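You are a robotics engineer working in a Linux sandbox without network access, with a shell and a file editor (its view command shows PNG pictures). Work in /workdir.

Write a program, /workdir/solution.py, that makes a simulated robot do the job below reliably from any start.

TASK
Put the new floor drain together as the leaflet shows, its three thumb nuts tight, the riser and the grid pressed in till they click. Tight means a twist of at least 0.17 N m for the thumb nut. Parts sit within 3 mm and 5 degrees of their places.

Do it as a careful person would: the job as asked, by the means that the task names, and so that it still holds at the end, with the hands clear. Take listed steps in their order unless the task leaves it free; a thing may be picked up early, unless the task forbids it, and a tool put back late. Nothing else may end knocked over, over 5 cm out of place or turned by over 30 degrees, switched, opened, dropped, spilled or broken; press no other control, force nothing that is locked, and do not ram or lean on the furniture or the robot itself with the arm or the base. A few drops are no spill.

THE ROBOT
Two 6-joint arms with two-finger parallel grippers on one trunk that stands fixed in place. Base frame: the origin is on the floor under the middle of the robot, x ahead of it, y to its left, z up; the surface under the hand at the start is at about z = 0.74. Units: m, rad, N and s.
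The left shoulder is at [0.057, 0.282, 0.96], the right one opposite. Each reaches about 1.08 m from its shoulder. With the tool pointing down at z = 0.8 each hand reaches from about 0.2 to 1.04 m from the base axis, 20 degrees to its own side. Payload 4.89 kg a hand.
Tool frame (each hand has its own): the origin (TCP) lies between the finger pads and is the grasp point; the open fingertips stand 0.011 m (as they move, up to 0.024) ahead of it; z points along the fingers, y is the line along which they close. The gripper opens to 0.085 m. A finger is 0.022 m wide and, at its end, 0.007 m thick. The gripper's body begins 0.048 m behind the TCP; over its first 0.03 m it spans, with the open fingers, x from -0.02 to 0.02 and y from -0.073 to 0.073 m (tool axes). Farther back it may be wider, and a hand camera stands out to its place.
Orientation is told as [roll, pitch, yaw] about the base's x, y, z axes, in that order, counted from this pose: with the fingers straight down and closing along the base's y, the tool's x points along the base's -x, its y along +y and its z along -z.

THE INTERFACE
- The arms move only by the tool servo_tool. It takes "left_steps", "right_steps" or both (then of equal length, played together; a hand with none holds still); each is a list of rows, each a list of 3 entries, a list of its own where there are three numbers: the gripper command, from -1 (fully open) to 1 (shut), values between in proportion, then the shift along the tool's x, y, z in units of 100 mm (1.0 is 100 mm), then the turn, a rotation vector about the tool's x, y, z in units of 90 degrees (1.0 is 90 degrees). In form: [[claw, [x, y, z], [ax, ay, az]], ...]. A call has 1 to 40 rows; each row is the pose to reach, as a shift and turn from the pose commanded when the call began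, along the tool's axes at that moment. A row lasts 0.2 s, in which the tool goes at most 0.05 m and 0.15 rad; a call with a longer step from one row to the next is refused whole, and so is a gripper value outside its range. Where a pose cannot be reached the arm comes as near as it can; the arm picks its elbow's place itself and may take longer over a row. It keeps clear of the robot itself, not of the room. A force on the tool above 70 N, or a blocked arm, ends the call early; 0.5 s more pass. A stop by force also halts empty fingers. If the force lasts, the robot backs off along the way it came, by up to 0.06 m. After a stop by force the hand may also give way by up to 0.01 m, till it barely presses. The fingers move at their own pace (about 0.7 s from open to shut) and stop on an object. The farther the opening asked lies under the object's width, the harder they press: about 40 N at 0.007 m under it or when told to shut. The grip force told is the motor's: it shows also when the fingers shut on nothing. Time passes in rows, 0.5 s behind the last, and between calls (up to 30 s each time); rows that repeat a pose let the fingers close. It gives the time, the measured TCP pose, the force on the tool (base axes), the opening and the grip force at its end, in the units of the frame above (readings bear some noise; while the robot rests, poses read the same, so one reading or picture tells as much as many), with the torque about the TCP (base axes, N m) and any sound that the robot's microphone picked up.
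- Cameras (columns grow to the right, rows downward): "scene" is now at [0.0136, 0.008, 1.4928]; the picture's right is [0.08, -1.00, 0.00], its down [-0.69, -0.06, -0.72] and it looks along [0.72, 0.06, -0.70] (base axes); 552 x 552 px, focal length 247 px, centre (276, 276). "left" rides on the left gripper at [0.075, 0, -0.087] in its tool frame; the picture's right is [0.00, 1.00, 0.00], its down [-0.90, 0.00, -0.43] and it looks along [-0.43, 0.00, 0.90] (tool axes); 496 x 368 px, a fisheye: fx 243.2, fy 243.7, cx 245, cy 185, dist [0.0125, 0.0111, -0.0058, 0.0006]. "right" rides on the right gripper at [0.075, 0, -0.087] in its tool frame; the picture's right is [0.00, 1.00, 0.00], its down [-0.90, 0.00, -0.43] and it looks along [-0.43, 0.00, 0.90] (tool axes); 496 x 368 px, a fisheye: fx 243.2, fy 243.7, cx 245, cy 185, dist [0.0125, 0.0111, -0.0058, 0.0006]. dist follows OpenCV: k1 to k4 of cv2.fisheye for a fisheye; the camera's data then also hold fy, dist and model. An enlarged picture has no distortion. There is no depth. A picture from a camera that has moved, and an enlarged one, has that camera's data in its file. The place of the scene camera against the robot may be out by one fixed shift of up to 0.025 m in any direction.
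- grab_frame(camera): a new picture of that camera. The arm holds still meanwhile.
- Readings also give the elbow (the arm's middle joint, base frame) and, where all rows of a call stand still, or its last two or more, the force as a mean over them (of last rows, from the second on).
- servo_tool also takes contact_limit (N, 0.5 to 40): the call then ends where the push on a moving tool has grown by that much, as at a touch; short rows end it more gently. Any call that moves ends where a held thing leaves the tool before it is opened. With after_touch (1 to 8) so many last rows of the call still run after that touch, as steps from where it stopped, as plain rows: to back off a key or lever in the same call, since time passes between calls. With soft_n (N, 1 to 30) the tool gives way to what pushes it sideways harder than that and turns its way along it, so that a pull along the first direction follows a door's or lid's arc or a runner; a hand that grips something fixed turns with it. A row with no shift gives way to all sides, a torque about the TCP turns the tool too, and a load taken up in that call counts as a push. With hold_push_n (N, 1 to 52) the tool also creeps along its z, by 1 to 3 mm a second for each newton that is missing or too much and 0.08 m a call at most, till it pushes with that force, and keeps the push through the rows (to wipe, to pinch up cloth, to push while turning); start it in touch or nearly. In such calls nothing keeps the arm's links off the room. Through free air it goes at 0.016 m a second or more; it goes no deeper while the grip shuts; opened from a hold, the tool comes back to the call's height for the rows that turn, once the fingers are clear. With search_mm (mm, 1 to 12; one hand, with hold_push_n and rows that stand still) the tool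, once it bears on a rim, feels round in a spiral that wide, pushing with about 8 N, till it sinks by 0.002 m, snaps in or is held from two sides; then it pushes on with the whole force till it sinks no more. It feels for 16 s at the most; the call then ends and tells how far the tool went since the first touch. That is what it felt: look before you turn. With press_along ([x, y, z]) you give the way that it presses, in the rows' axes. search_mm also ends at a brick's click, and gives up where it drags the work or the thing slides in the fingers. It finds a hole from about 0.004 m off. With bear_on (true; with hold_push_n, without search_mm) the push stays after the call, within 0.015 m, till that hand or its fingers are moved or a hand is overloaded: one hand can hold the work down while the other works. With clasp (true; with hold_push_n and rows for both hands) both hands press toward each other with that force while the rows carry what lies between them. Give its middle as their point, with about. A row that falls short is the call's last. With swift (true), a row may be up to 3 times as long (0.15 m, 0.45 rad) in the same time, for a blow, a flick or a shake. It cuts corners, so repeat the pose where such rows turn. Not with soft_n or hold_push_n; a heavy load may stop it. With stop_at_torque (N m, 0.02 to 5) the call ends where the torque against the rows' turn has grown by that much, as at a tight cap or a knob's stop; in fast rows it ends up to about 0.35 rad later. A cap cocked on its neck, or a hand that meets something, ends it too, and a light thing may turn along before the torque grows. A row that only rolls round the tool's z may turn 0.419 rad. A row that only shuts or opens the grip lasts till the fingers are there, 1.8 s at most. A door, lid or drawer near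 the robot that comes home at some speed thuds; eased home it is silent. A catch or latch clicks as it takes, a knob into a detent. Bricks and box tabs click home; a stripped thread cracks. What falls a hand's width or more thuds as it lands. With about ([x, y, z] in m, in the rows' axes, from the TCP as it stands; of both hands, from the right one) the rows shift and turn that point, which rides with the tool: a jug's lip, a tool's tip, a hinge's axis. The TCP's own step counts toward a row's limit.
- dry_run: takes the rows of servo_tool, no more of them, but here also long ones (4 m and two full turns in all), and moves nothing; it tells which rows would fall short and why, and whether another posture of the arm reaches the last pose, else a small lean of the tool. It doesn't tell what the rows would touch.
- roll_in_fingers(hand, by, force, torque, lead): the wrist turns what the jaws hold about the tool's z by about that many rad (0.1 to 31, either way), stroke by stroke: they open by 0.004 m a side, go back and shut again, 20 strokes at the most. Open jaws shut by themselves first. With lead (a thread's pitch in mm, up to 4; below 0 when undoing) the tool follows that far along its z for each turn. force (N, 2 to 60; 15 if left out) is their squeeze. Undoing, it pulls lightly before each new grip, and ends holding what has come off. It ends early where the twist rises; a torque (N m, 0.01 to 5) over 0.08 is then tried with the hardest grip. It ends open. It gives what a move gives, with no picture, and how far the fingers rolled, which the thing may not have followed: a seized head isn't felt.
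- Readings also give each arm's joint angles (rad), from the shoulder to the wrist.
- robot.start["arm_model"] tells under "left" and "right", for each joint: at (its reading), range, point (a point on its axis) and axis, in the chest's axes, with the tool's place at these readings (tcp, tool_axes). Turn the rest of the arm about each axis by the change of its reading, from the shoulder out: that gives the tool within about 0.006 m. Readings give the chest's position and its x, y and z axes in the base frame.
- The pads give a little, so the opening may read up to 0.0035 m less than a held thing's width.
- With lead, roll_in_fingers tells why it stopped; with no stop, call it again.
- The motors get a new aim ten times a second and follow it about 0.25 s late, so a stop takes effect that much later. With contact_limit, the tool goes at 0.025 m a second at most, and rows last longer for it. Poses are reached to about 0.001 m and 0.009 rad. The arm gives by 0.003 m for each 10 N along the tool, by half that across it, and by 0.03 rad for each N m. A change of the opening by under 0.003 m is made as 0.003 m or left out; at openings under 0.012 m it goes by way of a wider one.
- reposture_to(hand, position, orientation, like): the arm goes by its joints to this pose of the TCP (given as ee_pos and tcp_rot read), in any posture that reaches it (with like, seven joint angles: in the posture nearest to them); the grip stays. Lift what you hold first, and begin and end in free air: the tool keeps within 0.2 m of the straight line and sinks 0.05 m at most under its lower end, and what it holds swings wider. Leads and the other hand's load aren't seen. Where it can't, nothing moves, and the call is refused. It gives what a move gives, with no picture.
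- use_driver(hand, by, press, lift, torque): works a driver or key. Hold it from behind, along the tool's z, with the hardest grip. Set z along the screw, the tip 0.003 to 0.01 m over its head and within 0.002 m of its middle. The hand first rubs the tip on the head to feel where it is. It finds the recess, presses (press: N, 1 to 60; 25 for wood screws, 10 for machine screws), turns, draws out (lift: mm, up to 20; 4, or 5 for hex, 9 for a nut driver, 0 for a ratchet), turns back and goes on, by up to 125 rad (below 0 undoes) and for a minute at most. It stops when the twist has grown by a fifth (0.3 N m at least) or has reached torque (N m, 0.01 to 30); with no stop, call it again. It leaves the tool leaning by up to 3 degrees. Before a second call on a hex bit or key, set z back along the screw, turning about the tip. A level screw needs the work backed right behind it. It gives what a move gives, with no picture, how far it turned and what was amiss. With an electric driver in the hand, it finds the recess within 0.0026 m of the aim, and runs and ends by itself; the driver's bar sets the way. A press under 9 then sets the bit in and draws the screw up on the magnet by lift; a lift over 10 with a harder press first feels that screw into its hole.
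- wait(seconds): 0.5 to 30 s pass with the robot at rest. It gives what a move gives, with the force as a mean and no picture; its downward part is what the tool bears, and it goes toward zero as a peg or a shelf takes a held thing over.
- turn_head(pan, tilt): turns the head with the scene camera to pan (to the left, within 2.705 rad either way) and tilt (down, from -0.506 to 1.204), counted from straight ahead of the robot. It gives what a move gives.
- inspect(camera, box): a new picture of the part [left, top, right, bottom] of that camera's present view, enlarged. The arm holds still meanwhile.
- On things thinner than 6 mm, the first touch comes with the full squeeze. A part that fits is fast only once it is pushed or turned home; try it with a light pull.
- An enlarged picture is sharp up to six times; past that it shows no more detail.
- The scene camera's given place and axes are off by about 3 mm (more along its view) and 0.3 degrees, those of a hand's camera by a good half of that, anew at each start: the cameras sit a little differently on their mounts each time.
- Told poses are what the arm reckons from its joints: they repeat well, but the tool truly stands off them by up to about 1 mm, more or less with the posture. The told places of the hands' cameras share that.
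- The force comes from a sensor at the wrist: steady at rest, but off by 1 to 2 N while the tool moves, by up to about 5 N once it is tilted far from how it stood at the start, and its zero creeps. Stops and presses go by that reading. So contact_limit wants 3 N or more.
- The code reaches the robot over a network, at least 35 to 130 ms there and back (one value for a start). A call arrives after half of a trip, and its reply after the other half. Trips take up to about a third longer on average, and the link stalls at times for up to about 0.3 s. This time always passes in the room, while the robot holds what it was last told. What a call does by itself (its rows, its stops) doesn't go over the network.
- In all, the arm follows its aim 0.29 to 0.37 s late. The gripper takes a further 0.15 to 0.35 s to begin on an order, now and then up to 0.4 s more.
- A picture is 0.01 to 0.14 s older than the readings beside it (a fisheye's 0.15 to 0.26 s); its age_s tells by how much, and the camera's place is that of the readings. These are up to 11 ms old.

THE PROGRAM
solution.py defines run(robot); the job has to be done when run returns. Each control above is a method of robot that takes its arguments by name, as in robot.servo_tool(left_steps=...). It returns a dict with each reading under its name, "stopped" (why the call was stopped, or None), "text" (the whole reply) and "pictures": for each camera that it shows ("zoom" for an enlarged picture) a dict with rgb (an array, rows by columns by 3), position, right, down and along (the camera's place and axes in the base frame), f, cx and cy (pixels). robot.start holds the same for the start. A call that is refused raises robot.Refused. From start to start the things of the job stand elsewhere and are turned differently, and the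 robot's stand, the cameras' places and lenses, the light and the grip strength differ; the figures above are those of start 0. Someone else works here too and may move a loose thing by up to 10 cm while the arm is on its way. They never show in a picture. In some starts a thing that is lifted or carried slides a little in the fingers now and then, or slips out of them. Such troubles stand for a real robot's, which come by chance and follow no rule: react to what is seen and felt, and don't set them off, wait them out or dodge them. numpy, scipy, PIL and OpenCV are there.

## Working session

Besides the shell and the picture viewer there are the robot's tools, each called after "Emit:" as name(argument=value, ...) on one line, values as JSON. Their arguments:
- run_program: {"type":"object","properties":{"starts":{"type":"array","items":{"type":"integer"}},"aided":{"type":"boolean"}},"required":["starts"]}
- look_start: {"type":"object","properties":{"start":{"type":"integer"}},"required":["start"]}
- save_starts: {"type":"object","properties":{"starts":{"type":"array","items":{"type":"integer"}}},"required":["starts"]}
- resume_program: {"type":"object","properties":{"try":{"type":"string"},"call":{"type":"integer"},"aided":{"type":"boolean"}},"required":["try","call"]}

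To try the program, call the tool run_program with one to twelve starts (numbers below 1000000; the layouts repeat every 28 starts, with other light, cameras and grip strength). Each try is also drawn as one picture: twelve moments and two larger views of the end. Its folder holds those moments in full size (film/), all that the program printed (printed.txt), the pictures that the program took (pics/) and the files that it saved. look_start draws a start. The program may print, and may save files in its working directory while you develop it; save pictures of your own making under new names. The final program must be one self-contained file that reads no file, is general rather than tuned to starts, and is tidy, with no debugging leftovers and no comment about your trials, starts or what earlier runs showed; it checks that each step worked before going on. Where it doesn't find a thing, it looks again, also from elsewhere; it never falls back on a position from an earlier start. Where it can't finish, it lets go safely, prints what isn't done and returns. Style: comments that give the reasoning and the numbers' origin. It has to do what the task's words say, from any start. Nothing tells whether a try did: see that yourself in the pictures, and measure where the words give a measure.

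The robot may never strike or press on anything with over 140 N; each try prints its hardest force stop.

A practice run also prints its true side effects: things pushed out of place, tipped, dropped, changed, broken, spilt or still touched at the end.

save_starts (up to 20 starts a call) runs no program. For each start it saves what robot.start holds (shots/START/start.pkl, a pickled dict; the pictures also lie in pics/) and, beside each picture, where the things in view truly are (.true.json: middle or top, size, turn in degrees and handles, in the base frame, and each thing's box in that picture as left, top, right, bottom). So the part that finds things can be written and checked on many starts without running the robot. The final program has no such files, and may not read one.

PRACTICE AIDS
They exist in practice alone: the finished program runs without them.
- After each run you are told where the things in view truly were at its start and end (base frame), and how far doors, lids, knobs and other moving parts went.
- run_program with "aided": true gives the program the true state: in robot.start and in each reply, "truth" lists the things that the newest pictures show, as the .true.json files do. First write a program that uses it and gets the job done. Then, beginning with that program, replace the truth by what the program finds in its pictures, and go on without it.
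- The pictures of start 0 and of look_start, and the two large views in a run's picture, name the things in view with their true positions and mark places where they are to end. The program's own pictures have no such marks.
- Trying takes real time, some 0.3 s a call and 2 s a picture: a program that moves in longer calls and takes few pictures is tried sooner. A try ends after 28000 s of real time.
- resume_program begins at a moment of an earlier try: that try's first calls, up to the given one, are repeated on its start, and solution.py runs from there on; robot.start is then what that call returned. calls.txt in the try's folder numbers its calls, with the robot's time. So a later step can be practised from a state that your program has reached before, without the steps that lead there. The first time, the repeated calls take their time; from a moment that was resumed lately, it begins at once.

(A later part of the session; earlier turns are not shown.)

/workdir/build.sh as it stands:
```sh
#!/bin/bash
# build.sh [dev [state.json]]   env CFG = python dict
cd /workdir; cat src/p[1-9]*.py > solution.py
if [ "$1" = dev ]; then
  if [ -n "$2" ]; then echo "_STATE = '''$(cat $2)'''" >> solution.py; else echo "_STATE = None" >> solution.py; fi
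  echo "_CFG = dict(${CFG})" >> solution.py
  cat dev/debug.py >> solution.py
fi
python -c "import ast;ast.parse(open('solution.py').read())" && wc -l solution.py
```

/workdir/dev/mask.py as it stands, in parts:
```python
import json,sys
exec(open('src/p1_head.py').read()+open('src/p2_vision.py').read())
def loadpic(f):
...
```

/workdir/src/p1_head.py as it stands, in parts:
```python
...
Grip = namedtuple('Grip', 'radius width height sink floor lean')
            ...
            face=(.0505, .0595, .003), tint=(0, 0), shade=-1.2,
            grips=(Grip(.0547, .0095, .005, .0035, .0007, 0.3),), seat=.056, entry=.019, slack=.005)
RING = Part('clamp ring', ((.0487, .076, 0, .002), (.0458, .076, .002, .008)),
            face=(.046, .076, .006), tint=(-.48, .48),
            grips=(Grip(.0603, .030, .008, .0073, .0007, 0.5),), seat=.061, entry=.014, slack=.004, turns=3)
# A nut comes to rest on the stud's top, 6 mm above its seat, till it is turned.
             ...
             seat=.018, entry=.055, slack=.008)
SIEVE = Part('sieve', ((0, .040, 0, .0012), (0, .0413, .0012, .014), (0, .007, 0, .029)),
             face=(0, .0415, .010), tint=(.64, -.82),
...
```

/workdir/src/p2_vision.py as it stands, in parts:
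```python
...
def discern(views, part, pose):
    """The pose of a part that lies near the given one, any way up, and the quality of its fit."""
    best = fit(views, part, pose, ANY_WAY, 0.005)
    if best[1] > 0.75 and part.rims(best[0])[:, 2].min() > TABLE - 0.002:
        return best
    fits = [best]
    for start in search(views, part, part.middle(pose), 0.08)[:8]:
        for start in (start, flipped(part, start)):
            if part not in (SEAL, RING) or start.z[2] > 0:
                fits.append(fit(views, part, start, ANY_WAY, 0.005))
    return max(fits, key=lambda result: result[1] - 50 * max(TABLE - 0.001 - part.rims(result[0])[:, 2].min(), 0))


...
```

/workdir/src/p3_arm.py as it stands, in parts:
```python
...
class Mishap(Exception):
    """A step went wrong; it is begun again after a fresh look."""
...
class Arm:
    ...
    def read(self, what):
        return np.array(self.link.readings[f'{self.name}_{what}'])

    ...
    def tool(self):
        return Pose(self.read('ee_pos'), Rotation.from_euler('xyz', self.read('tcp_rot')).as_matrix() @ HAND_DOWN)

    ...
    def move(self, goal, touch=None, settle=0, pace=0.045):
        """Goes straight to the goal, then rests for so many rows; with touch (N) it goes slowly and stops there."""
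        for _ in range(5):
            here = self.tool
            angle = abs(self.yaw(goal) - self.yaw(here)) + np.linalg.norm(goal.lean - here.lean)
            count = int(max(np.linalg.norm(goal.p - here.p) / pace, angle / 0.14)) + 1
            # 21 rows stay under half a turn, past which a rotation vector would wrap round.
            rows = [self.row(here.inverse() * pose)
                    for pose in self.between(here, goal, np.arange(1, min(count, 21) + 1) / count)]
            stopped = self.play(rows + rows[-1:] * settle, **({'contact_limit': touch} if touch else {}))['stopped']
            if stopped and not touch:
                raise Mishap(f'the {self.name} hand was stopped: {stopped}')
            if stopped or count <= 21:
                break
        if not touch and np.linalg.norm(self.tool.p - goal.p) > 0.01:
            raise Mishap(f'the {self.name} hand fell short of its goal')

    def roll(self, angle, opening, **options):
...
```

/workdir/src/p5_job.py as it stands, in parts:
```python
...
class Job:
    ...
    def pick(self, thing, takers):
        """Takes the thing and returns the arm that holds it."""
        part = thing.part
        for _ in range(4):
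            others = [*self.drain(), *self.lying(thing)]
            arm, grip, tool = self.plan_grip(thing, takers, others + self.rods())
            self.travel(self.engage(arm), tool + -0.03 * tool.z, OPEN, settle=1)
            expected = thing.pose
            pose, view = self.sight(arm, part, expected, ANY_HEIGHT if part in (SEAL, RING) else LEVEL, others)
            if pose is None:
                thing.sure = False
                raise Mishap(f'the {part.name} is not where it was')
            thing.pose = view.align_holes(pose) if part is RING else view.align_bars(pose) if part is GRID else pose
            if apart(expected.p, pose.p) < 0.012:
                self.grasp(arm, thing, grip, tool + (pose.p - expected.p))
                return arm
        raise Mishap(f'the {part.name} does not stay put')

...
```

```bash
cd /workdir; sed -i "s/(0, .0413, .0012, .014), (0, .007/(.0395, .0413, .0012, .014), (0, .007/" src/p1_head.py; python dev/plan.py 0 1 2 7 8 12; ./build.sh dev
```

```text
0 [0.77 0.09] cup:l0 seal:r0 ring:l0 nut:l0 nut:l0 nut:l0 riser:r0 sieve:l0/0.1 grid:r0 0.6s
1 [0.85 0.06] cup:l0/0.9 seal:r0 ring:l0 nut:l0/0.1 nut:l0 nut:l0 riser:r0 sieve:l0/0.6 grid:r0 0.4s
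2 [ 0.73 -0.02] cup:r1/0.1 seal:r0 ring:l0 nut:l0 nut:r0 nut:l0 riser:r0 sieve:l0/0.3 grid:r0 0.4s
7 [ 0.82 -0.1 ] cup:r0 seal:r0 ring:l0 nut:r0 nut:r0 nut:r0/0.4 riser:r0 sieve:l1/0.1 grid:r0 0.4s
8 [ 0.8  -0.09] cup:l0/0.5 seal:r0 ring:l0 nut:r0 nut:l0 nut:l0 riser:r0 sieve:r0/0.4 grid:r0 0.4s
12 [0.73 0.1 ] cup:l1/0.1 seal:r0 ring:l0 nut:l0 nut:l0 nut:l0 riser:r0 sieve:r0/0.2 grid:r0 0.4s
1718 solution.py
```

Emit:
run_program(starts=[0,1], aided=true)

```text
start 0: the program ran to its end; ended at 325 s after 172 calls; force stops 0; side effects: none; picture: runs/022_start0/film.png
truly, at the start (base frame, m): drain pot middle [0.772, 0.075, 0.777], turned -168.0 degrees; trap cup middle [0.828, 0.248, 0.762], turned 159.0 degrees; flange seal middle [0.84, -0.139, 0.754], turned -82.0 degrees; clamp ring middle [0.698, 0.415, 0.756], turned -105.0 degrees; hair sieve middle [0.935, 0.151, 0.754], turned 8.0 degrees; thumb nut middle [0.957, 0.347, 0.748], turned 156.0 degrees; thumb nut middle [0.742, 0.253, 0.748], turned 103.0 degrees; thumb nut middle [0.603, 0.079, 0.748], turned 147.0 degrees; drain riser middle [0.684, -0.116, 0.782], turned 87.0 degrees; drain grid middle [0.696, -0.251, 0.748], turned 94.0 degrees; seal rest middle [0.84, -0.139, 0.746], turned -82.0 degrees; ring rest middle [0.698, 0.415, 0.746], turned -105.0 degrees
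truly, at the end (base frame, m): drain pot middle [0.772, 0.075, 0.777], turned -168.0 degrees; trap cup middle [0.769, 0.086, 0.766], turned 140.0 degrees; flange seal middle [0.835, 0.089, 0.787], turned -68.0 degrees; clamp ring middle [0.698, 0.415, 0.756], turned -105.0 degrees; hair sieve middle [0.935, 0.151, 0.754], turned 8.0 degrees; thumb nut middle [0.957, 0.347, 0.748], turned 156.0 degrees; thumb nut middle [0.742, 0.253, 0.748], turned 103.0 degrees; thumb nut middle [0.603, 0.079, 0.748], turned 147.0 degrees; drain riser middle [0.684, -0.116, 0.782], turned 87.0 degrees; drain grid middle [0.696, -0.251, 0.748], turned 94.0 degrees; ring rest middle [0.698, 0.415, 0.746], turned -105.0 degrees
325.3 Not done: fit the seal, fit the clamp ring, start a thumb nut, start a thumb nut, start a thumb nut, tighten a thumb nut, tighten a thumb nut, tighten a thumb nut, fit the riser, press the riser in, fit the sieve, press the grid in.

start 1: the program ran to its end; ended at 814 s after 441 calls; force stops 0; side effects: none; picture: runs/022_start1/film.png
truly, at the start (base frame, m): drain pot middle [0.863, 0.062, 0.777], turned -90.0 degrees; trap cup middle [1.04, 0.004, 0.762], turned -44.0 degrees; flange seal middle [0.928, -0.163, 0.754], turned -97.0 degrees; clamp ring middle [0.902, 0.372, 0.756], turned -64.0 degrees; hair sieve middle [1.078, 0.265, 0.754], turned -14.0 degrees; thumb nut middle [0.942, 0.175, 0.748], turned -96.0 degrees; thumb nut middle [0.808, 0.199, 0.748], turned 2.0 degrees; thumb nut middle [0.722, 0.132, 0.748], turned -173.0 degrees; drain riser middle [0.759, -0.166, 0.782], turned 114.0 degrees; drain grid middle [0.86, -0.368, 0.748], turned 120.0 degrees; ring rest middle [0.902, 0.372, 0.746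], turned -64.0 degrees
truly, at the end (base frame, m): drain pot middle [0.829, 0.049, 0.777], turned -98.0 degrees; trap cup middle [0.818, 0.051, 0.766], turned 2.0 degrees; clamp ring middle [0.818, 0.051, 0.805], turned -98.0 degrees; hair sieve middle [0.818, 0.051, 0.82], turned -47.0 degrees; thumb nut middle [0.842, -0.009, 0.817], turned -95.0 degrees; thumb nut middle [0.857, 0.101, 0.817], turned 109.0 degrees; thumb nut middle [0.754, 0.06, 0.817], turned -53.0 degrees; drain riser middle [0.818, 0.051, 0.8], turned 86.0 degrees; drain grid middle [0.818, 0.051, 0.846], turned 166.0 degrees; ring rest middle [0.901, 0.372, 0.746], turned -64.0 degrees
814.1 The drain is put together.
```

```bash
cd /workdir; cat > sm <<'E'
#!/bin/bash
# sm run : the ## lines, short
grep -h "^##\|plan \|Traceback\|Error" /workdir/runs/$1*/log.txt | grep -v "${X:-NOTHING}" | sed -e 's/^## //; s/  */ /g; s/\[ /[/g; s/thumb //; s/trap //; s/clamp //; s/Looking afresh/LA/; s/ yaw [-0-9.]*//' | cut -c1-${W:-150} | awk '{ if ($0 ~ /^ plan/) printf "%s", $0; else printf "\n%s", $0 } END {print ""}'
E
chmod +x sm; ./sm 022_start1; ./sm 022_start0 | head -30
```

```text
0 >> 0 survey
6.6 >> 8 calibrate
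51.2 offsets [array([-2.8, 1.1, 1. ]), array([1.2, 0.6, 0.1])] -0.20000000000027193 plan left 0 slant 0.00 lean 0.00 twist 0.20
72.2 >> 34 fit_part cup
72.2 >> 34 pick cup
72.2 LA: there is no way to take hold of the cup.
72.2 >> 34 free_hands
76.7 >> 36 survey
103.5 discern 52 cup q=0.89 mid=[1.0411, 0.0044, 0.7604] tilt=0.3 err [1.1 0.4 -1.6] tilt 0 cpu=0.2
103.5 >> 52 fit_part cup
103.5 >> 52 pick cup plan left 0 slant 1.00 lean 1.00 twist -0.63
113.0 >> 57 set_down left
143.2 discern 77 cup q=0.89 mid=[0.8813, 0.2208, 0.7616] tilt=0.2 err [-0.7 0.8 -0.4] tilt 0 cpu=0.2
143.2 >> 77 pick cup plan left 0 slant 0.00 lean 0.00 twist 0.08
164.5 gap -0.3
180.4 discern 100 cup q=0.65 mid=[0.8215, 0.0508, 0.7666] tilt=2.9 err [0.5 0.8 0.6] tilt 0 cpu=2.9
184.5 >> 102 fit_part seal
184.5 >> 102 pick seal plan right 0 slant 0.00 lean 0.00 twist -0.34
205.9 gap 0.5
224.8 discern 127 seal q=0.78 mid=[0.8205, 0.0498, 0.7986] tilt=0.8 err [-0.5 0.8 0.6] tilt 0 cpu=0.2
226.2 >> 129 fit_part ring
226.2 >> 129 pick ring plan left 0 slant 0.00 lean 0.00 twist 0.08
245.7 gap 2.8
261.5 discern 152 ring q=0.84 mid=[0.8197, 0.0518, 0.8059] tilt=0.5 err [-0.3 0.8 -1.1] tilt 1 cpu=0.2
261.5 >> 152 start_nut
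261.5 >> 152 pick nut plan left 0 slant 0.00 lean 0.00 twist 2.59
276.8 slide [0.5 0.1 0. ] 0.72
281.2 gap 4.8
286.4 pull 2.6
296.7 >> 173 start_nut
296.7 >> 173 pick nut plan left 0 slant 0.00 lean 0.00 twist 2.48
317.5 slide [-0.4 0.3 -0. ] 0.71
321.5 gap 4.5
326.7 pull 3.2
339.0 >> 196 start_nut
339.0 >> 196 pick nut plan left 0 slant 0.12 lean 0.12 twist 2.73
355.2 >> 204 set_down left
363.7 >> 209 pick nut plan left 0 slant 0.00 lean 0.00 twist 2.72
379.5 slide [0.2 0. 0. ] 0.73
384.1 gap 5.2
390.4 pull 2.6
398.5 >> 231 tighten 0
460.4 torque 0.26
470.4 >> 260 tighten 1
528.3 torque 0.29
538.6 >> 286 tighten 2
605.8 torque 0.28
615.5 >> 315 fit_part riser
615.5 >> 315 pick riser plan right 0 slant 0.00 lean 0.00 twist -0.11
637.6 gap 3.4
656.5 discern 340 riser q=0.59 mid=[0.8178, 0.0525, 0.8009] tilt=0.6 err [-0.2 0.5 -0.1] tilt 0 cpu=4.0
661.7 >> 342 press_riser
668.2 riser pressed 0.2
668.2 >> 347 fit_part sieve
668.2 >> 347 pick sieve plan left 0 slant 0.60 lean 0.60 twist 0.02
669.4 LA: the left hand fell short of its goal.
669.4 >> 348 free_hands
673.4 >> 350 survey
680.9 >> 358 fit_part sieve
680.9 >> 358 pick sieve plan left 0 slant 0.60 lean 0.60 twist 0.02
692.3 >> 364 set_down left
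716.9 discern 377 sieve q=0.80 mid=[0.9011, 0.2009, 0.7544] tilt=1.2 err [0.1 0.9 0.4] tilt 0 cpu=0.2
716.9 >> 377 pick sieve plan left 0 slant 0.02 lean 0.00 twist 0.09
736.7 gap 0.1
752.7 discern 401 sieve q=0.64 mid=[0.8182, 0.0533, 0.8204] tilt=0.4 err [-0.8 0.3 0.4] tilt 0 cpu=3.0
757.0 >> 403 fit_grid
768.0 >> 409 pick grid plan right 0 slant 0.00 lean 0.00 twist 0.10
791.8 gap 2.5
796.0 LA: the right hand fell short of its goal.
796.0 >> 429 free_hands
800.6 >> 431 survey
814.1 The drain is put together.

0 >> 0 survey
7.7 >> 8 calibrate
52.8 offsets [array([-0.7, -0.5, -0.5]), array([0.1, 0.5, -0.5])] -78.19999999999926
52.8 >> 22 fit_part cup
52.8 >> 22 pick cup plan left 0 slant 0.00 lean 0.00 twist 0.05
79.8 gap -0.2
96.8 discern 47 cup q=0.60 mid=[0.7681, 0.0856, 0.7673] tilt=3.8 err [-1.9 -0.4 1.3] tilt 0 cpu=2.9
101.0 >> 49 fit_part seal
101.0 >> 49 pick seal plan right 0 slant 0.00 lean 0.00 twist -0.12
118.1 LA: the seal slipped out of the fingers.
118.1 >> 59 free_hands
124.2 >> 62 survey
151.9 discern 78 seal q=0.90 mid=[0.8146, 0.0826, 0.799] tilt=5.3 err [-1.4 -0.4 -0. ] tilt 5 cpu=2.2
151.9 >> 78 fit_part seal
151.9 >> 78 pick seal plan left 0 slant 0.09 lean 0.00 twist -1.33
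164.5 LA: the seal slipped out of the fingers.
164.5 >> 84 free_hands
170.3 >> 87 survey
197.2 discern 103 seal q=0.84 mid=[0.8339, 0.088, 0.7864] tilt=51.3 err [-1.1 -1. -0.6] tilt 51 cpu=1.9
197.2 >> 103 fit_part seal
197.2 >> 103 pick seal
197.2 LA: there is no way to take hold of the seal.
197.2 >> 103 free_hands
202.1 >> 104 survey
229.6 discern 120 seal q=0.86 mid=[0.8335, 0.0879, 0.787] tilt=51.3 err [-1.5 -1.1 -0. ] tilt 51 cpu=0.2
229.6 >> 120 fit_part seal
229.6 >> 120 pick seal
229.6 LA: there is no way to take hold of the seal.
229.6 >> 120 free_hands
```

```bash
cd /workdir; python - <<'E'
import cv2,numpy as np
ims=[cv2.imread(f'runs/022_{f}.jpg') for f in ('start0/loc_078','start0/loc_103','start0/loc_047')]
cv2.imwrite('/tmp/m.jpg',np.vstack(ims)[::1,::1])
E
for n in $(grep -n "fell short" runs/022_start1/log.txt | cut -d: -f1); do W=200 ./lg 022_start1 $((n-4)) $n; done; n=$(grep -n "slipped" runs/022_start0/log.txt | cut -d: -f1 | tr '\n' ' '); for k in $n; do ./lg 022_start0 $((k-7)) $k; done
```

```text
## 668.2 >> 347 fit_part sieve
## 668.2 >> 347 pick sieve
 plan left 0 slant 0.60 lean 0.60 twist 0.02
348 l travel<pick<bring p=[0.8181,0.0533,0.8618] r=[0,0,-0.29] F=[0.6,-0.8,-0.7] Mz=0.03 w=0.085 g=0.0 
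## 669.4 Looking afresh: the left hand fell short of its goal.
## 791.8 gap 2.5
427 r push_down<press<fit_grid p=[0.8193,0.0516,0.8669] r=[0,0,0.9] F=[-3.0,-2.7,19.5] Mz=0.02 w=0.0277 g=37.2 {'hold_push_n': 22} HEARD snap
428 r set_fingers<release<fit_grid p=[0.8202,0.0516,0.8661] r=[0,0,0.9] F=[-0.8,-0.6,-0.3] Mz=0.01 w=0.0371 g=0.1 
429 r travel<park<work p=[0.8196,0.0516,0.8758] r=[0,0,0.9] F=[-0.3,0.1,0.1] Mz=0.0 w=0.0371 g=0.0 
## 796.0 Looking afresh: the right hand fell short of its goal.
53 r grasp<pick<bring p=[0.8402,-0.1942,0.8081] r=[0,0,0] F=[0.2,-0.1,0.5] Mz=0.01 w=0.0255 g=0.0 
54 r grasp<pick<bring p=[0.8403,-0.1942,0.7777] r=[0,0,0] F=[-0.1,-0.1,-0.1] Mz=0.0 w=0.0255 g=0.0 {'cl': 5} 
55 r set_fingers<grasp<pick p=[0.8403,-0.1942,0.7776] r=[0,0,0.01] F=[0.3,0.1,0.1] Mz=0.0 w=0.0088 g=40.5 
56 r carry<_dropcarry<line_up p=[0.8403,-0.1933,0.7899] r=[0,0,0.01] F=[-0.1,-0.1,-0.9] Mz=-0.03 w=0.0088 g=40.0 
57 r carry<_dropcarry<line_up p=[0.841,-0.131,0.7894] r=[0,0,0.11] F=[0.4,-0.6,-1.0] Mz=-0.01 w=0.0088 g=39.8 
58 r carry<_dropcarry<line_up p=[0.8407,-0.1309,0.8698] r=[0,0,0.12] F=[0.1,-0.3,-0.8] Mz=-0.02 w=0.0088 g=39.2 
59 r carry<_dropcarry<line_up p=[0.8409,0.0316,0.8713] r=[0,0,0.39] F=[0.6,-0.8,-0.7] Mz=-0.01 w=0.0 g=31.8 STOP the held thing left the tool; the commanded pose is now the measured one 
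## 118.1 Looking afresh: the seal slipped out of the fingers.
79 l travel<pick<bring p=[0.7649,0.0843,0.8697] r=[-0.09,0.01,-1.6] F=[-0.1,-0.3,0.1] Mz=0.03 w=0.0853 g=0.0 
 fit seal q=0.88 p=[0.8148,0.0826,0.7972] moved(tool)=[ 0. 0.4 -0.8] tilt=5.3 err [-0.9 -0.4 0.7] tilt 5 yaw -54.0
81 l grasp<pick<bring p=[0.7659,0.0834,0.8576] r=[-0.09,0,-1.6] F=[0.1,-0.4,-0.3] Mz=0.01 w=0.0255 g=0.1 
82 l grasp<pick<bring p=[0.7623,0.084,0.828] r=[-0.09,0,-1.6] F=[-0.4,-0.1,0.3] Mz=0.02 w=0.0255 g=0.1 {'cl': 5} 
83 l set_fingers<grasp<pick p=[0.7624,0.084,0.8284] r=[-0.09,0,-1.6] F=[-0.4,0,0.6] Mz=0.01 w=0.0088 g=39.9 
84 l carry<_dropcarry<line_up p=[0.7626,0.0839,0.9064] r=[-0.09,0,-1.6] F=[0.2,-0.4,-0.9] Mz=-0.01 w=0.0 g=31.9 STOP the held thing left the tool; the commanded pose is now the measured one 
## 164.5 Looking afresh: the seal slipped out of the fingers.
```

View /tmp/m.jpg

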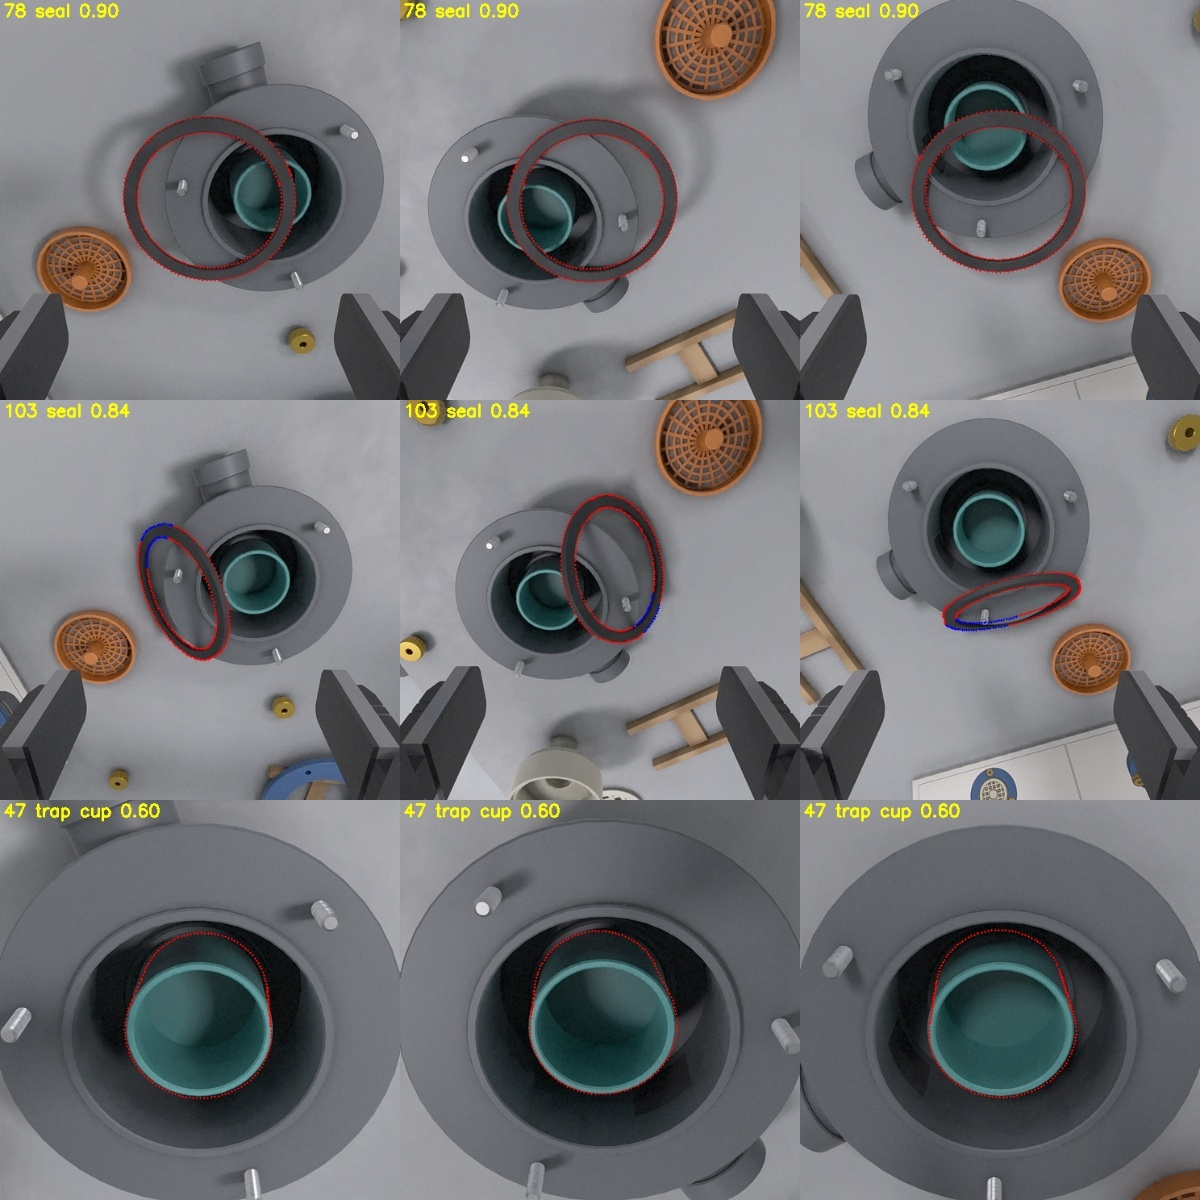

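```bash
cd /workdir
cat > dev/ed.py <<'E'
P1,P2,P3,P4,P5=['/workdir/src/'+f for f in ('p1_head.py','p2_vision.py','p3_arm.py','p4_table.py','p5_job.py')]
DBG='/workdir/dev/debug.py'
def sub(f,a,b,n=1):
    s=open(f).read(); assert s.count(a)>=1,(f,a); open(f,'w').write(s.replace(a,b) if n==0 else s.replace(a,b,n))
def cut(f,a,b,new):
    s=open(f).read(); i=s.index(a); j=s.index(b,i); open(f,'w').write(s[:i]+new+s[j:])
E
python - <<'E'
exec(open('/workdir/dev/ed.py').read())
sub(P1,"grips=(Grip(.0547, .0095, .005, .0035, .0007, 0.3),), seat","grips=(Grip(.0547, .0095, .005, .0035, .0007, 0.2), Grip(.0547, .0095, .0025, .006, -1, 1.3)),\n            seat")
sub(P1,"grips=(Grip(.0603, .030, .008, .0073, .0007, 0.5),), seat","grips=(Grip(.0603, .030, .008, .0073, .0007, 0.4), Grip(.0603, .030, .004, .007, -1, 1.3)),\n            seat")
sub(P3,'''            if stopped or count <= 21:
                break
        if not touch and np.linalg.norm(self.tool.p - goal.p) > 0.01:
            raise Mishap(f'the {self.name} hand fell short of its goal')
''','''            # Just after a push, the pose that rows count from lies up to 1 cm off the measured one.
            if stopped or (count <= 21 and (touch or np.linalg.norm(self.tool.p - goal.p) < 0.006)):
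                return
        raise Mishap(f'the {self.name} hand falls short of its goal')
''')
sub(P3,"for _ in range(5):\n            here","for _ in range(4):\n            here")
sub(P2,"    fits = [best]\n","    fits = [(best[0], best[1] + 0.05)]\n")
E
CFG="drop='trap cup,seal,clamp ring,thumb nut,riser,sieve,grid', low=0.25" ./build.sh dev
```

```text
1720 solution.py
```

Emit:
run_program(starts=[0,3,4,5,6,9], aided=true)

```text
start 0: the program ran to its end; ended at 406 s after 204 calls; force stops 0; side effects: none; picture: runs/023_start0/film.png
truly, at the start (base frame, m): drain pot middle [0.772, 0.075, 0.777], turned -168.0 degrees; trap cup middle [0.828, 0.248, 0.762], turned 159.0 degrees; flange seal middle [0.84, -0.139, 0.754], turned -82.0 degrees; clamp ring middle [0.698, 0.415, 0.756], turned -105.0 degrees; hair sieve middle [0.935, 0.151, 0.754], turned 8.0 degrees; thumb nut middle [0.957, 0.347, 0.748], turned 156.0 degrees; thumb nut middle [0.742, 0.253, 0.748], turned 103.0 degrees; thumb nut middle [0.603, 0.079, 0.748], turned 147.0 degrees; drain riser middle [0.684, -0.116, 0.782], turned 87.0 degrees; drain grid middle [0.696, -0.251, 0.748], turned 94.0 degrees; seal rest middle [0.84, -0.139, 0.746], turned -82.0 degrees; ring rest middle [0.698, 0.415, 0.746], turned -105.0 degrees
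truly, at the end (base frame, m): drain pot middle [0.767, 0.075, 0.777], turned -161.0 degrees; trap cup middle [0.763, 0.086, 0.766], turned 159.0 degrees; flange seal middle [0.84, -0.139, 0.754], turned -82.0 degrees; clamp ring middle [0.698, 0.415, 0.756], turned -105.0 degrees; hair sieve middle [0.935, 0.151, 0.754], turned 8.0 degrees; thumb nut middle [0.957, 0.347, 0.748], turned 156.0 degrees; thumb nut middle [0.742, 0.253, 0.748], turned 103.0 degrees; thumb nut middle [0.603, 0.079, 0.748], turned 147.0 degrees; drain riser middle [0.684, -0.116, 0.782], turned 87.0 degrees; drain grid middle [0.696, -0.251, 0.748], turned 94.0 degrees; ring rest middle [0.698, 0.415, 0.746], turned -105.0 degrees
405.8 Not done: fit the trap cup, fit the seal, fit the clamp ring, start a thumb nut, start a thumb nut, start a thumb nut, tighten a thumb nut, tighten a thumb nut, tighten a thumb nut, fit the riser, press the riser in, fit the sieve, press the grid in.

start 3: the program ran to its end; ended at 479 s after 249 calls; force stops 0; side effects: none; picture: runs/023_start3/film.png
truly, at the start (base frame, m): drain pot middle [0.817, -0.049, 0.777], turned -84.0 degrees; trap cup middle [0.665, -0.041, 0.762], turned -137.0 degrees; flange seal middle [0.848, -0.21, 0.754], turned -90.0 degrees; clamp ring middle [0.736, 0.313, 0.756], turned -73.0 degrees; hair sieve middle [0.863, 0.103, 0.754], turned -1.0 degrees; thumb nut middle [0.638, 0.092, 0.748], turned 70.0 degrees; thumb nut middle [0.875, 0.222, 0.748], turned -177.0 degrees; thumb nut middle [0.689, -0.158, 0.748], turned 54.0 degrees; drain riser middle [0.692, -0.262, 0.782], turned -30.0 degrees; drain grid middle [0.857, -0.46, 0.748], turned 173.0 degrees; ring rest middle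 [0.736, 0.313, 0.746], turned -73.0 degrees; seal rest middle [0.848, -0.21, 0.746], turned -90.0 degrees
truly, at the end (base frame, m): drain pot middle [0.813, -0.047, 0.777], turned -82.0 degrees; trap cup middle [0.802, -0.048, 0.766], turned 92.0 degrees; flange seal middle [0.809, -0.064, 0.801], turned -93.0 degrees; clamp ring middle [0.736, 0.313, 0.756], turned -73.0 degrees; hair sieve middle [0.863, 0.103, 0.754], turned -1.0 degrees; thumb nut middle [0.638, 0.092, 0.748], turned 70.0 degrees; thumb nut middle [0.875, 0.222, 0.748], turned -177.0 degrees; thumb nut middle [0.689, -0.158, 0.748], turned 54.0 degrees; drain riser middle [0.692, -0.262, 0.782], turned -30.0 degrees; drain grid middle [0.857, -0.46, 0.748], turned 173.0 degrees; ring rest middle [0.736, 0.313, 0.746], turned -73.0 degrees; seal rest middle [0.847, -0.213, 0.746], turned -91.0 degrees
479.1 Not done: fit the seal, fit the clamp ring, start a thumb nut, start a thumb nut, start a thumb nut, tighten a thumb nut, tighten a thumb nut, tighten a thumb nut, fit the riser, press the riser in, fit the sieve, press the grid in.

start 4: the program ran to its end; ended at 573 s after 297 calls; force stops 0; side effects: none; picture: runs/023_start4/film.png
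truly, at the start (base frame, m): drain pot middle [0.769, -0.06, 0.777], turned -90.0 degrees; trap cup middle [0.62, -0.099, 0.762], turned -9.0 degrees; flange seal middle [0.858, -0.304, 0.754], turned -63.0 degrees; clamp ring middle [0.838, 0.232, 0.756], turned -90.0 degrees; hair sieve middle [0.922, -0.061, 0.754], turned -101.0 degrees; thumb nut middle [0.685, 0.072, 0.748], turned 156.0 degrees; thumb nut middle [0.625, -0.167, 0.748], turned 101.0 degrees; thumb nut middle [0.646, 0.005, 0.748], turned -21.0 degrees; drain riser middle [0.679, -0.272, 0.782], turned -127.0 degrees; drain grid middle [0.672, -0.461, 0.748], turned 147.0 degrees; seal rest middle [0.858, -0.304, 0.746], turned -63.0 degrees
truly, at the end (base frame, m): drain pot middle [0.761, -0.055, 0.777], turned -102.0 degrees; trap cup middle [0.751, -0.052, 0.766], turned -99.0 degrees; flange seal middle [0.775, -0.116, 0.785], turned -63.0 degrees; clamp ring middle [0.838, 0.232, 0.756], turned -90.0 degrees; hair sieve middle [0.922, -0.061, 0.754], turned -101.0 degrees; thumb nut middle [0.685, 0.072, 0.748], turned 156.0 degrees; thumb nut middle [0.625, -0.167, 0.748], turned 101.0 degrees; thumb nut middle [0.646, 0.005, 0.748], turned -21.0 degrees; drain riser middle [0.679, -0.272, 0.782], turned -127.0 degrees; drain grid middle [0.672, -0.461, 0.748], turned 147.0 degrees; seal rest middle [0.858, -0.303, 0.746], turned -63.0 degrees; ring rest middle [0.838, 0.232, 0.746], turned -90.0 degrees
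573.3 Not done: fit the seal, fit the clamp ring, start a thumb nut, start a thumb nut, start a thumb nut, tighten a thumb nut, tighten a thumb nut, tighten a thumb nut, fit the riser, press the riser in, fit the sieve, press the grid in.

start 5: the program ran to its end; ended at 287 s after 141 calls; force stops 0; side effects: none; picture: runs/023_start5/film.png
truly, at the start (base frame, m): drain pot middle [0.856, 0.016, 0.777], turned -99.0 degrees; trap cup middle [0.73, 0.193, 0.762], turned -118.0 degrees; flange seal middle [0.887, -0.174, 0.754], turned -98.0 degrees; clamp ring middle [0.741, 0.347, 0.756], turned -88.0 degrees; hair sieve middle [0.879, 0.306, 0.754], turned -4.0 degrees; thumb nut middle [0.613, 0.299, 0.748], turned -27.0 degrees; thumb nut middle [0.65, 0.202, 0.748], turned -32.0 degrees; thumb nut middle [0.689, -0.004, 0.748], turned 19.0 degrees; drain riser middle [0.697, -0.29, 0.782], turned 85.0 degrees; drain grid middle [0.678, -0.137, 0.748], turned 81.0 degrees; seal rest middle [0.887, -0.174, 0.746], turned -98.0 degrees; ring rest middle [0.741, 0.347, 0.746], turned -88.0 degrees
truly, at the end (base frame, m): drain pot middle [0.856, 0.016, 0.777], turned -99.0 degrees; trap cup middle [0.844, 0.02, 0.772], turned -77.0 degrees; flange seal middle [0.887, -0.174, 0.754], turned -98.0 degrees; clamp ring middle [0.741, 0.347, 0.756], turned -88.0 degrees; hair sieve middle [0.879, 0.306, 0.754], turned -4.0 degrees; thumb nut middle [0.613, 0.299, 0.748], turned -27.0 degrees; thumb nut middle [0.65, 0.202, 0.748], turned -32.0 degrees; thumb nut middle [0.689, -0.004, 0.748], turned 19.0 degrees; drain riser middle [0.697, -0.29, 0.782], turned 85.0 degrees; drain grid middle [0.678, -0.137, 0.748], turned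 81.0 degrees; ring rest middle [0.741, 0.347, 0.746], turned -88.0 degrees
286.5 Not done: fit the trap cup, fit the seal, fit the clamp ring, start a thumb nut, start a thumb nut, start a thumb nut, tighten a thumb nut, tighten a thumb nut, tighten a thumb nut, fit the riser, press the riser in, fit the sieve, press the grid in.

start 6: the program ran to its end; ended at 949 s after 542 calls; force stops 0; side effects: none; picture: runs/023_start6/film.png
truly, at the start (base frame, m): drain pot middle [0.793, 0.091, 0.777], turned 86.0 degrees; trap cup middle [0.701, 0.256, 0.762], turned -44.0 degrees; flange seal middle [0.884, -0.123, 0.754], turned -71.0 degrees; clamp ring middle [0.706, 0.4, 0.756], turned -94.0 degrees; hair sieve middle [0.915, 0.267, 0.754], turned 57.0 degrees; thumb nut middle [0.827, 0.291, 0.748], turned -12.0 degrees; thumb nut middle [0.954, 0.174, 0.748], turned -142.0 degrees; thumb nut middle [0.609, 0.145, 0.748], turned -156.0 degrees; drain riser middle [0.698, -0.15, 0.782], turned 21.0 degrees; drain grid middle [0.695, -0.304, 0.748], turned 159.0 degrees; ring rest middle [0.706, 0.4, 0.746], turned -94.0 degrees
truly, at the end (base frame, m): drain pot middle [0.777, 0.086, 0.777], turned 78.0 degrees; trap cup middle [0.788, 0.083, 0.766], turned -66.0 degrees; clamp ring middle [0.788, 0.084, 0.805], turned -162.0 degrees; hair sieve middle [0.915, 0.267, 0.754], turned 57.0 degrees; thumb nut middle [0.769, 0.145, 0.821], turned 161.0 degrees; thumb nut middle [0.954, 0.174, 0.748], turned -142.0 degrees; thumb nut middle [0.63, 0.141, 0.751], turned 67.0 degrees; drain riser middle [0.698, -0.15, 0.782], turned 21.0 degrees; drain grid middle [0.695, -0.304, 0.748], turned 159.0 degrees; ring rest middle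 [0.706, 0.4, 0.746], turned -94.0 degrees
948.6 Not done: start a thumb nut, start a thumb nut, tighten a thumb nut, tighten a thumb nut, tighten a thumb nut, fit the riser, press the riser in, fit the sieve, press the grid in.

start 9: the program ran to its end; ended at 444 s after 236 calls; force stops 0; side effects: none; picture: runs/023_start9/film.png
truly, at the start (base frame, m): drain pot middle [0.764, 0.026, 0.777], turned -175.0 degrees; trap cup middle [0.914, 0.086, 0.762], turned 9.0 degrees; flange seal middle [0.858, -0.255, 0.754], turned -110.0 degrees; clamp ring middle [0.674, 0.28, 0.756], turned -82.0 degrees; hair sieve middle [0.945, 0.234, 0.754], turned -63.0 degrees; thumb nut middle [0.639, 0.127, 0.748], turned 162.0 degrees; thumb nut middle [0.651, -0.118, 0.748], turned 101.0 degrees; thumb nut middle [0.708, -0.121, 0.748], turned 8.0 degrees; drain riser middle [0.702, -0.212, 0.782], turned -1.0 degrees; drain grid middle [0.75, -0.474, 0.748], turned 67.0 degrees; ring rest middle [0.674, 0.28, 0.746], turned -82.0 degrees; seal rest middle [0.858, -0.255, 0.746], turned -110.0 degrees
truly, at the end (base frame, m): drain pot middle [0.764, 0.026, 0.777], turned -175.0 degrees; trap cup middle [0.763, 0.037, 0.766], turned 135.0 degrees; flange seal middle [0.775, 0.029, 0.809], turned -86.0 degrees; clamp ring middle [0.674, 0.28, 0.756], turned -82.0 degrees; hair sieve middle [0.945, 0.234, 0.754], turned -63.0 degrees; thumb nut middle [0.639, 0.127, 0.748], turned 162.0 degrees; thumb nut middle [0.651, -0.118, 0.748], turned 101.0 degrees; thumb nut middle [0.708, -0.121, 0.748], turned 8.0 degrees; drain riser middle [0.702, -0.212, 0.782], turned -1.0 degrees; drain grid middle [0.75, -0.474, 0.748], turned 67.0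 degrees; ring rest middle [0.674, 0.28, 0.746], turned -82.0 degrees; seal rest middle [0.859, -0.256, 0.746], turned -110.0 degrees
444.4 Not done: fit the seal, fit the clamp ring, start a thumb nut, start a thumb nut, start a thumb nut, tighten a thumb nut, tighten a thumb nut, tighten a thumb nut, fit the riser, press the riser in, fit the sieve, press the grid in.
```

```bash
cd /workdir; ls; ls runs | tail -20; wc -l src/*; cat build.sh; cat sm; cat lg
```

```text
build.sh
dev
lg
pics
runs
shots
show.py
sm
solution.py
src
src_old
start0
018_start0
018_start3
018_start4
019_start3
020_start0
020_start1
020_start3
020_start4
021_start0
021_start1
021_start3
021_start4
022_start0
022_start1
023_start0
023_start3
023_start4
023_start5
023_start6
023_start9
  194 src/p1_head.py
  342 src/p2_vision.py
  200 src/p3_arm.py
   70 src/p4_table.py
  751 src/p5_job.py
 1557 total
#!/bin/bash
# build.sh [dev [state.json]]   env CFG = python dict
cd /workdir; cat src/p[1-9]*.py > solution.py
if [ "$1" = dev ]; then
  if [ -n "$2" ]; then echo "_STATE = '''$(cat $2)'''" >> solution.py; else echo "_STATE = None" >> solution.py; fi
  echo "_CFG = dict(${CFG})" >> solution.py
  cat dev/debug.py >> solution.py
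fi
python -c "import ast;ast.parse(open('solution.py').read())" && wc -l solution.py
#!/bin/bash
# sm run : the ## lines, short
grep -h "^##\|plan \|Traceback\|Error" /workdir/runs/$1*/log.txt | grep -v "${X:-NOTHING}" | sed -e 's/^## //; s/  */ /g; s/\[ /[/g; s/thumb //; s/trap //; s/clamp //; s/Looking afresh/LA/; s/ yaw [-0-9.]*//' | cut -c1-${W:-150} | awk '{ if ($0 ~ /^ plan/) printf "%s", $0; else printf "\n%s", $0 } END {print ""}'
#!/bin/bash
# lg run from to
sed -n "$2,$3p" /workdir/runs/$1*/log.txt | grep -v "inspect\|File \|~~~\|grab_fr" | sed -e 's/stopped in row \([0-9]*\) ([a-z ]*): //; s/the force on the tool changed[^H]*/touch /; s/-0\.0\([],]\)/0\1/g; s/\([[ ]\)0\.0\([],]\)/\10\2/g; s/, /,/g; s/contact_limit/cl/; s/ t=[0-9.]*//; s/<work.*run_code//; s/  */ /g' | cut -c1-${W:-200}
```

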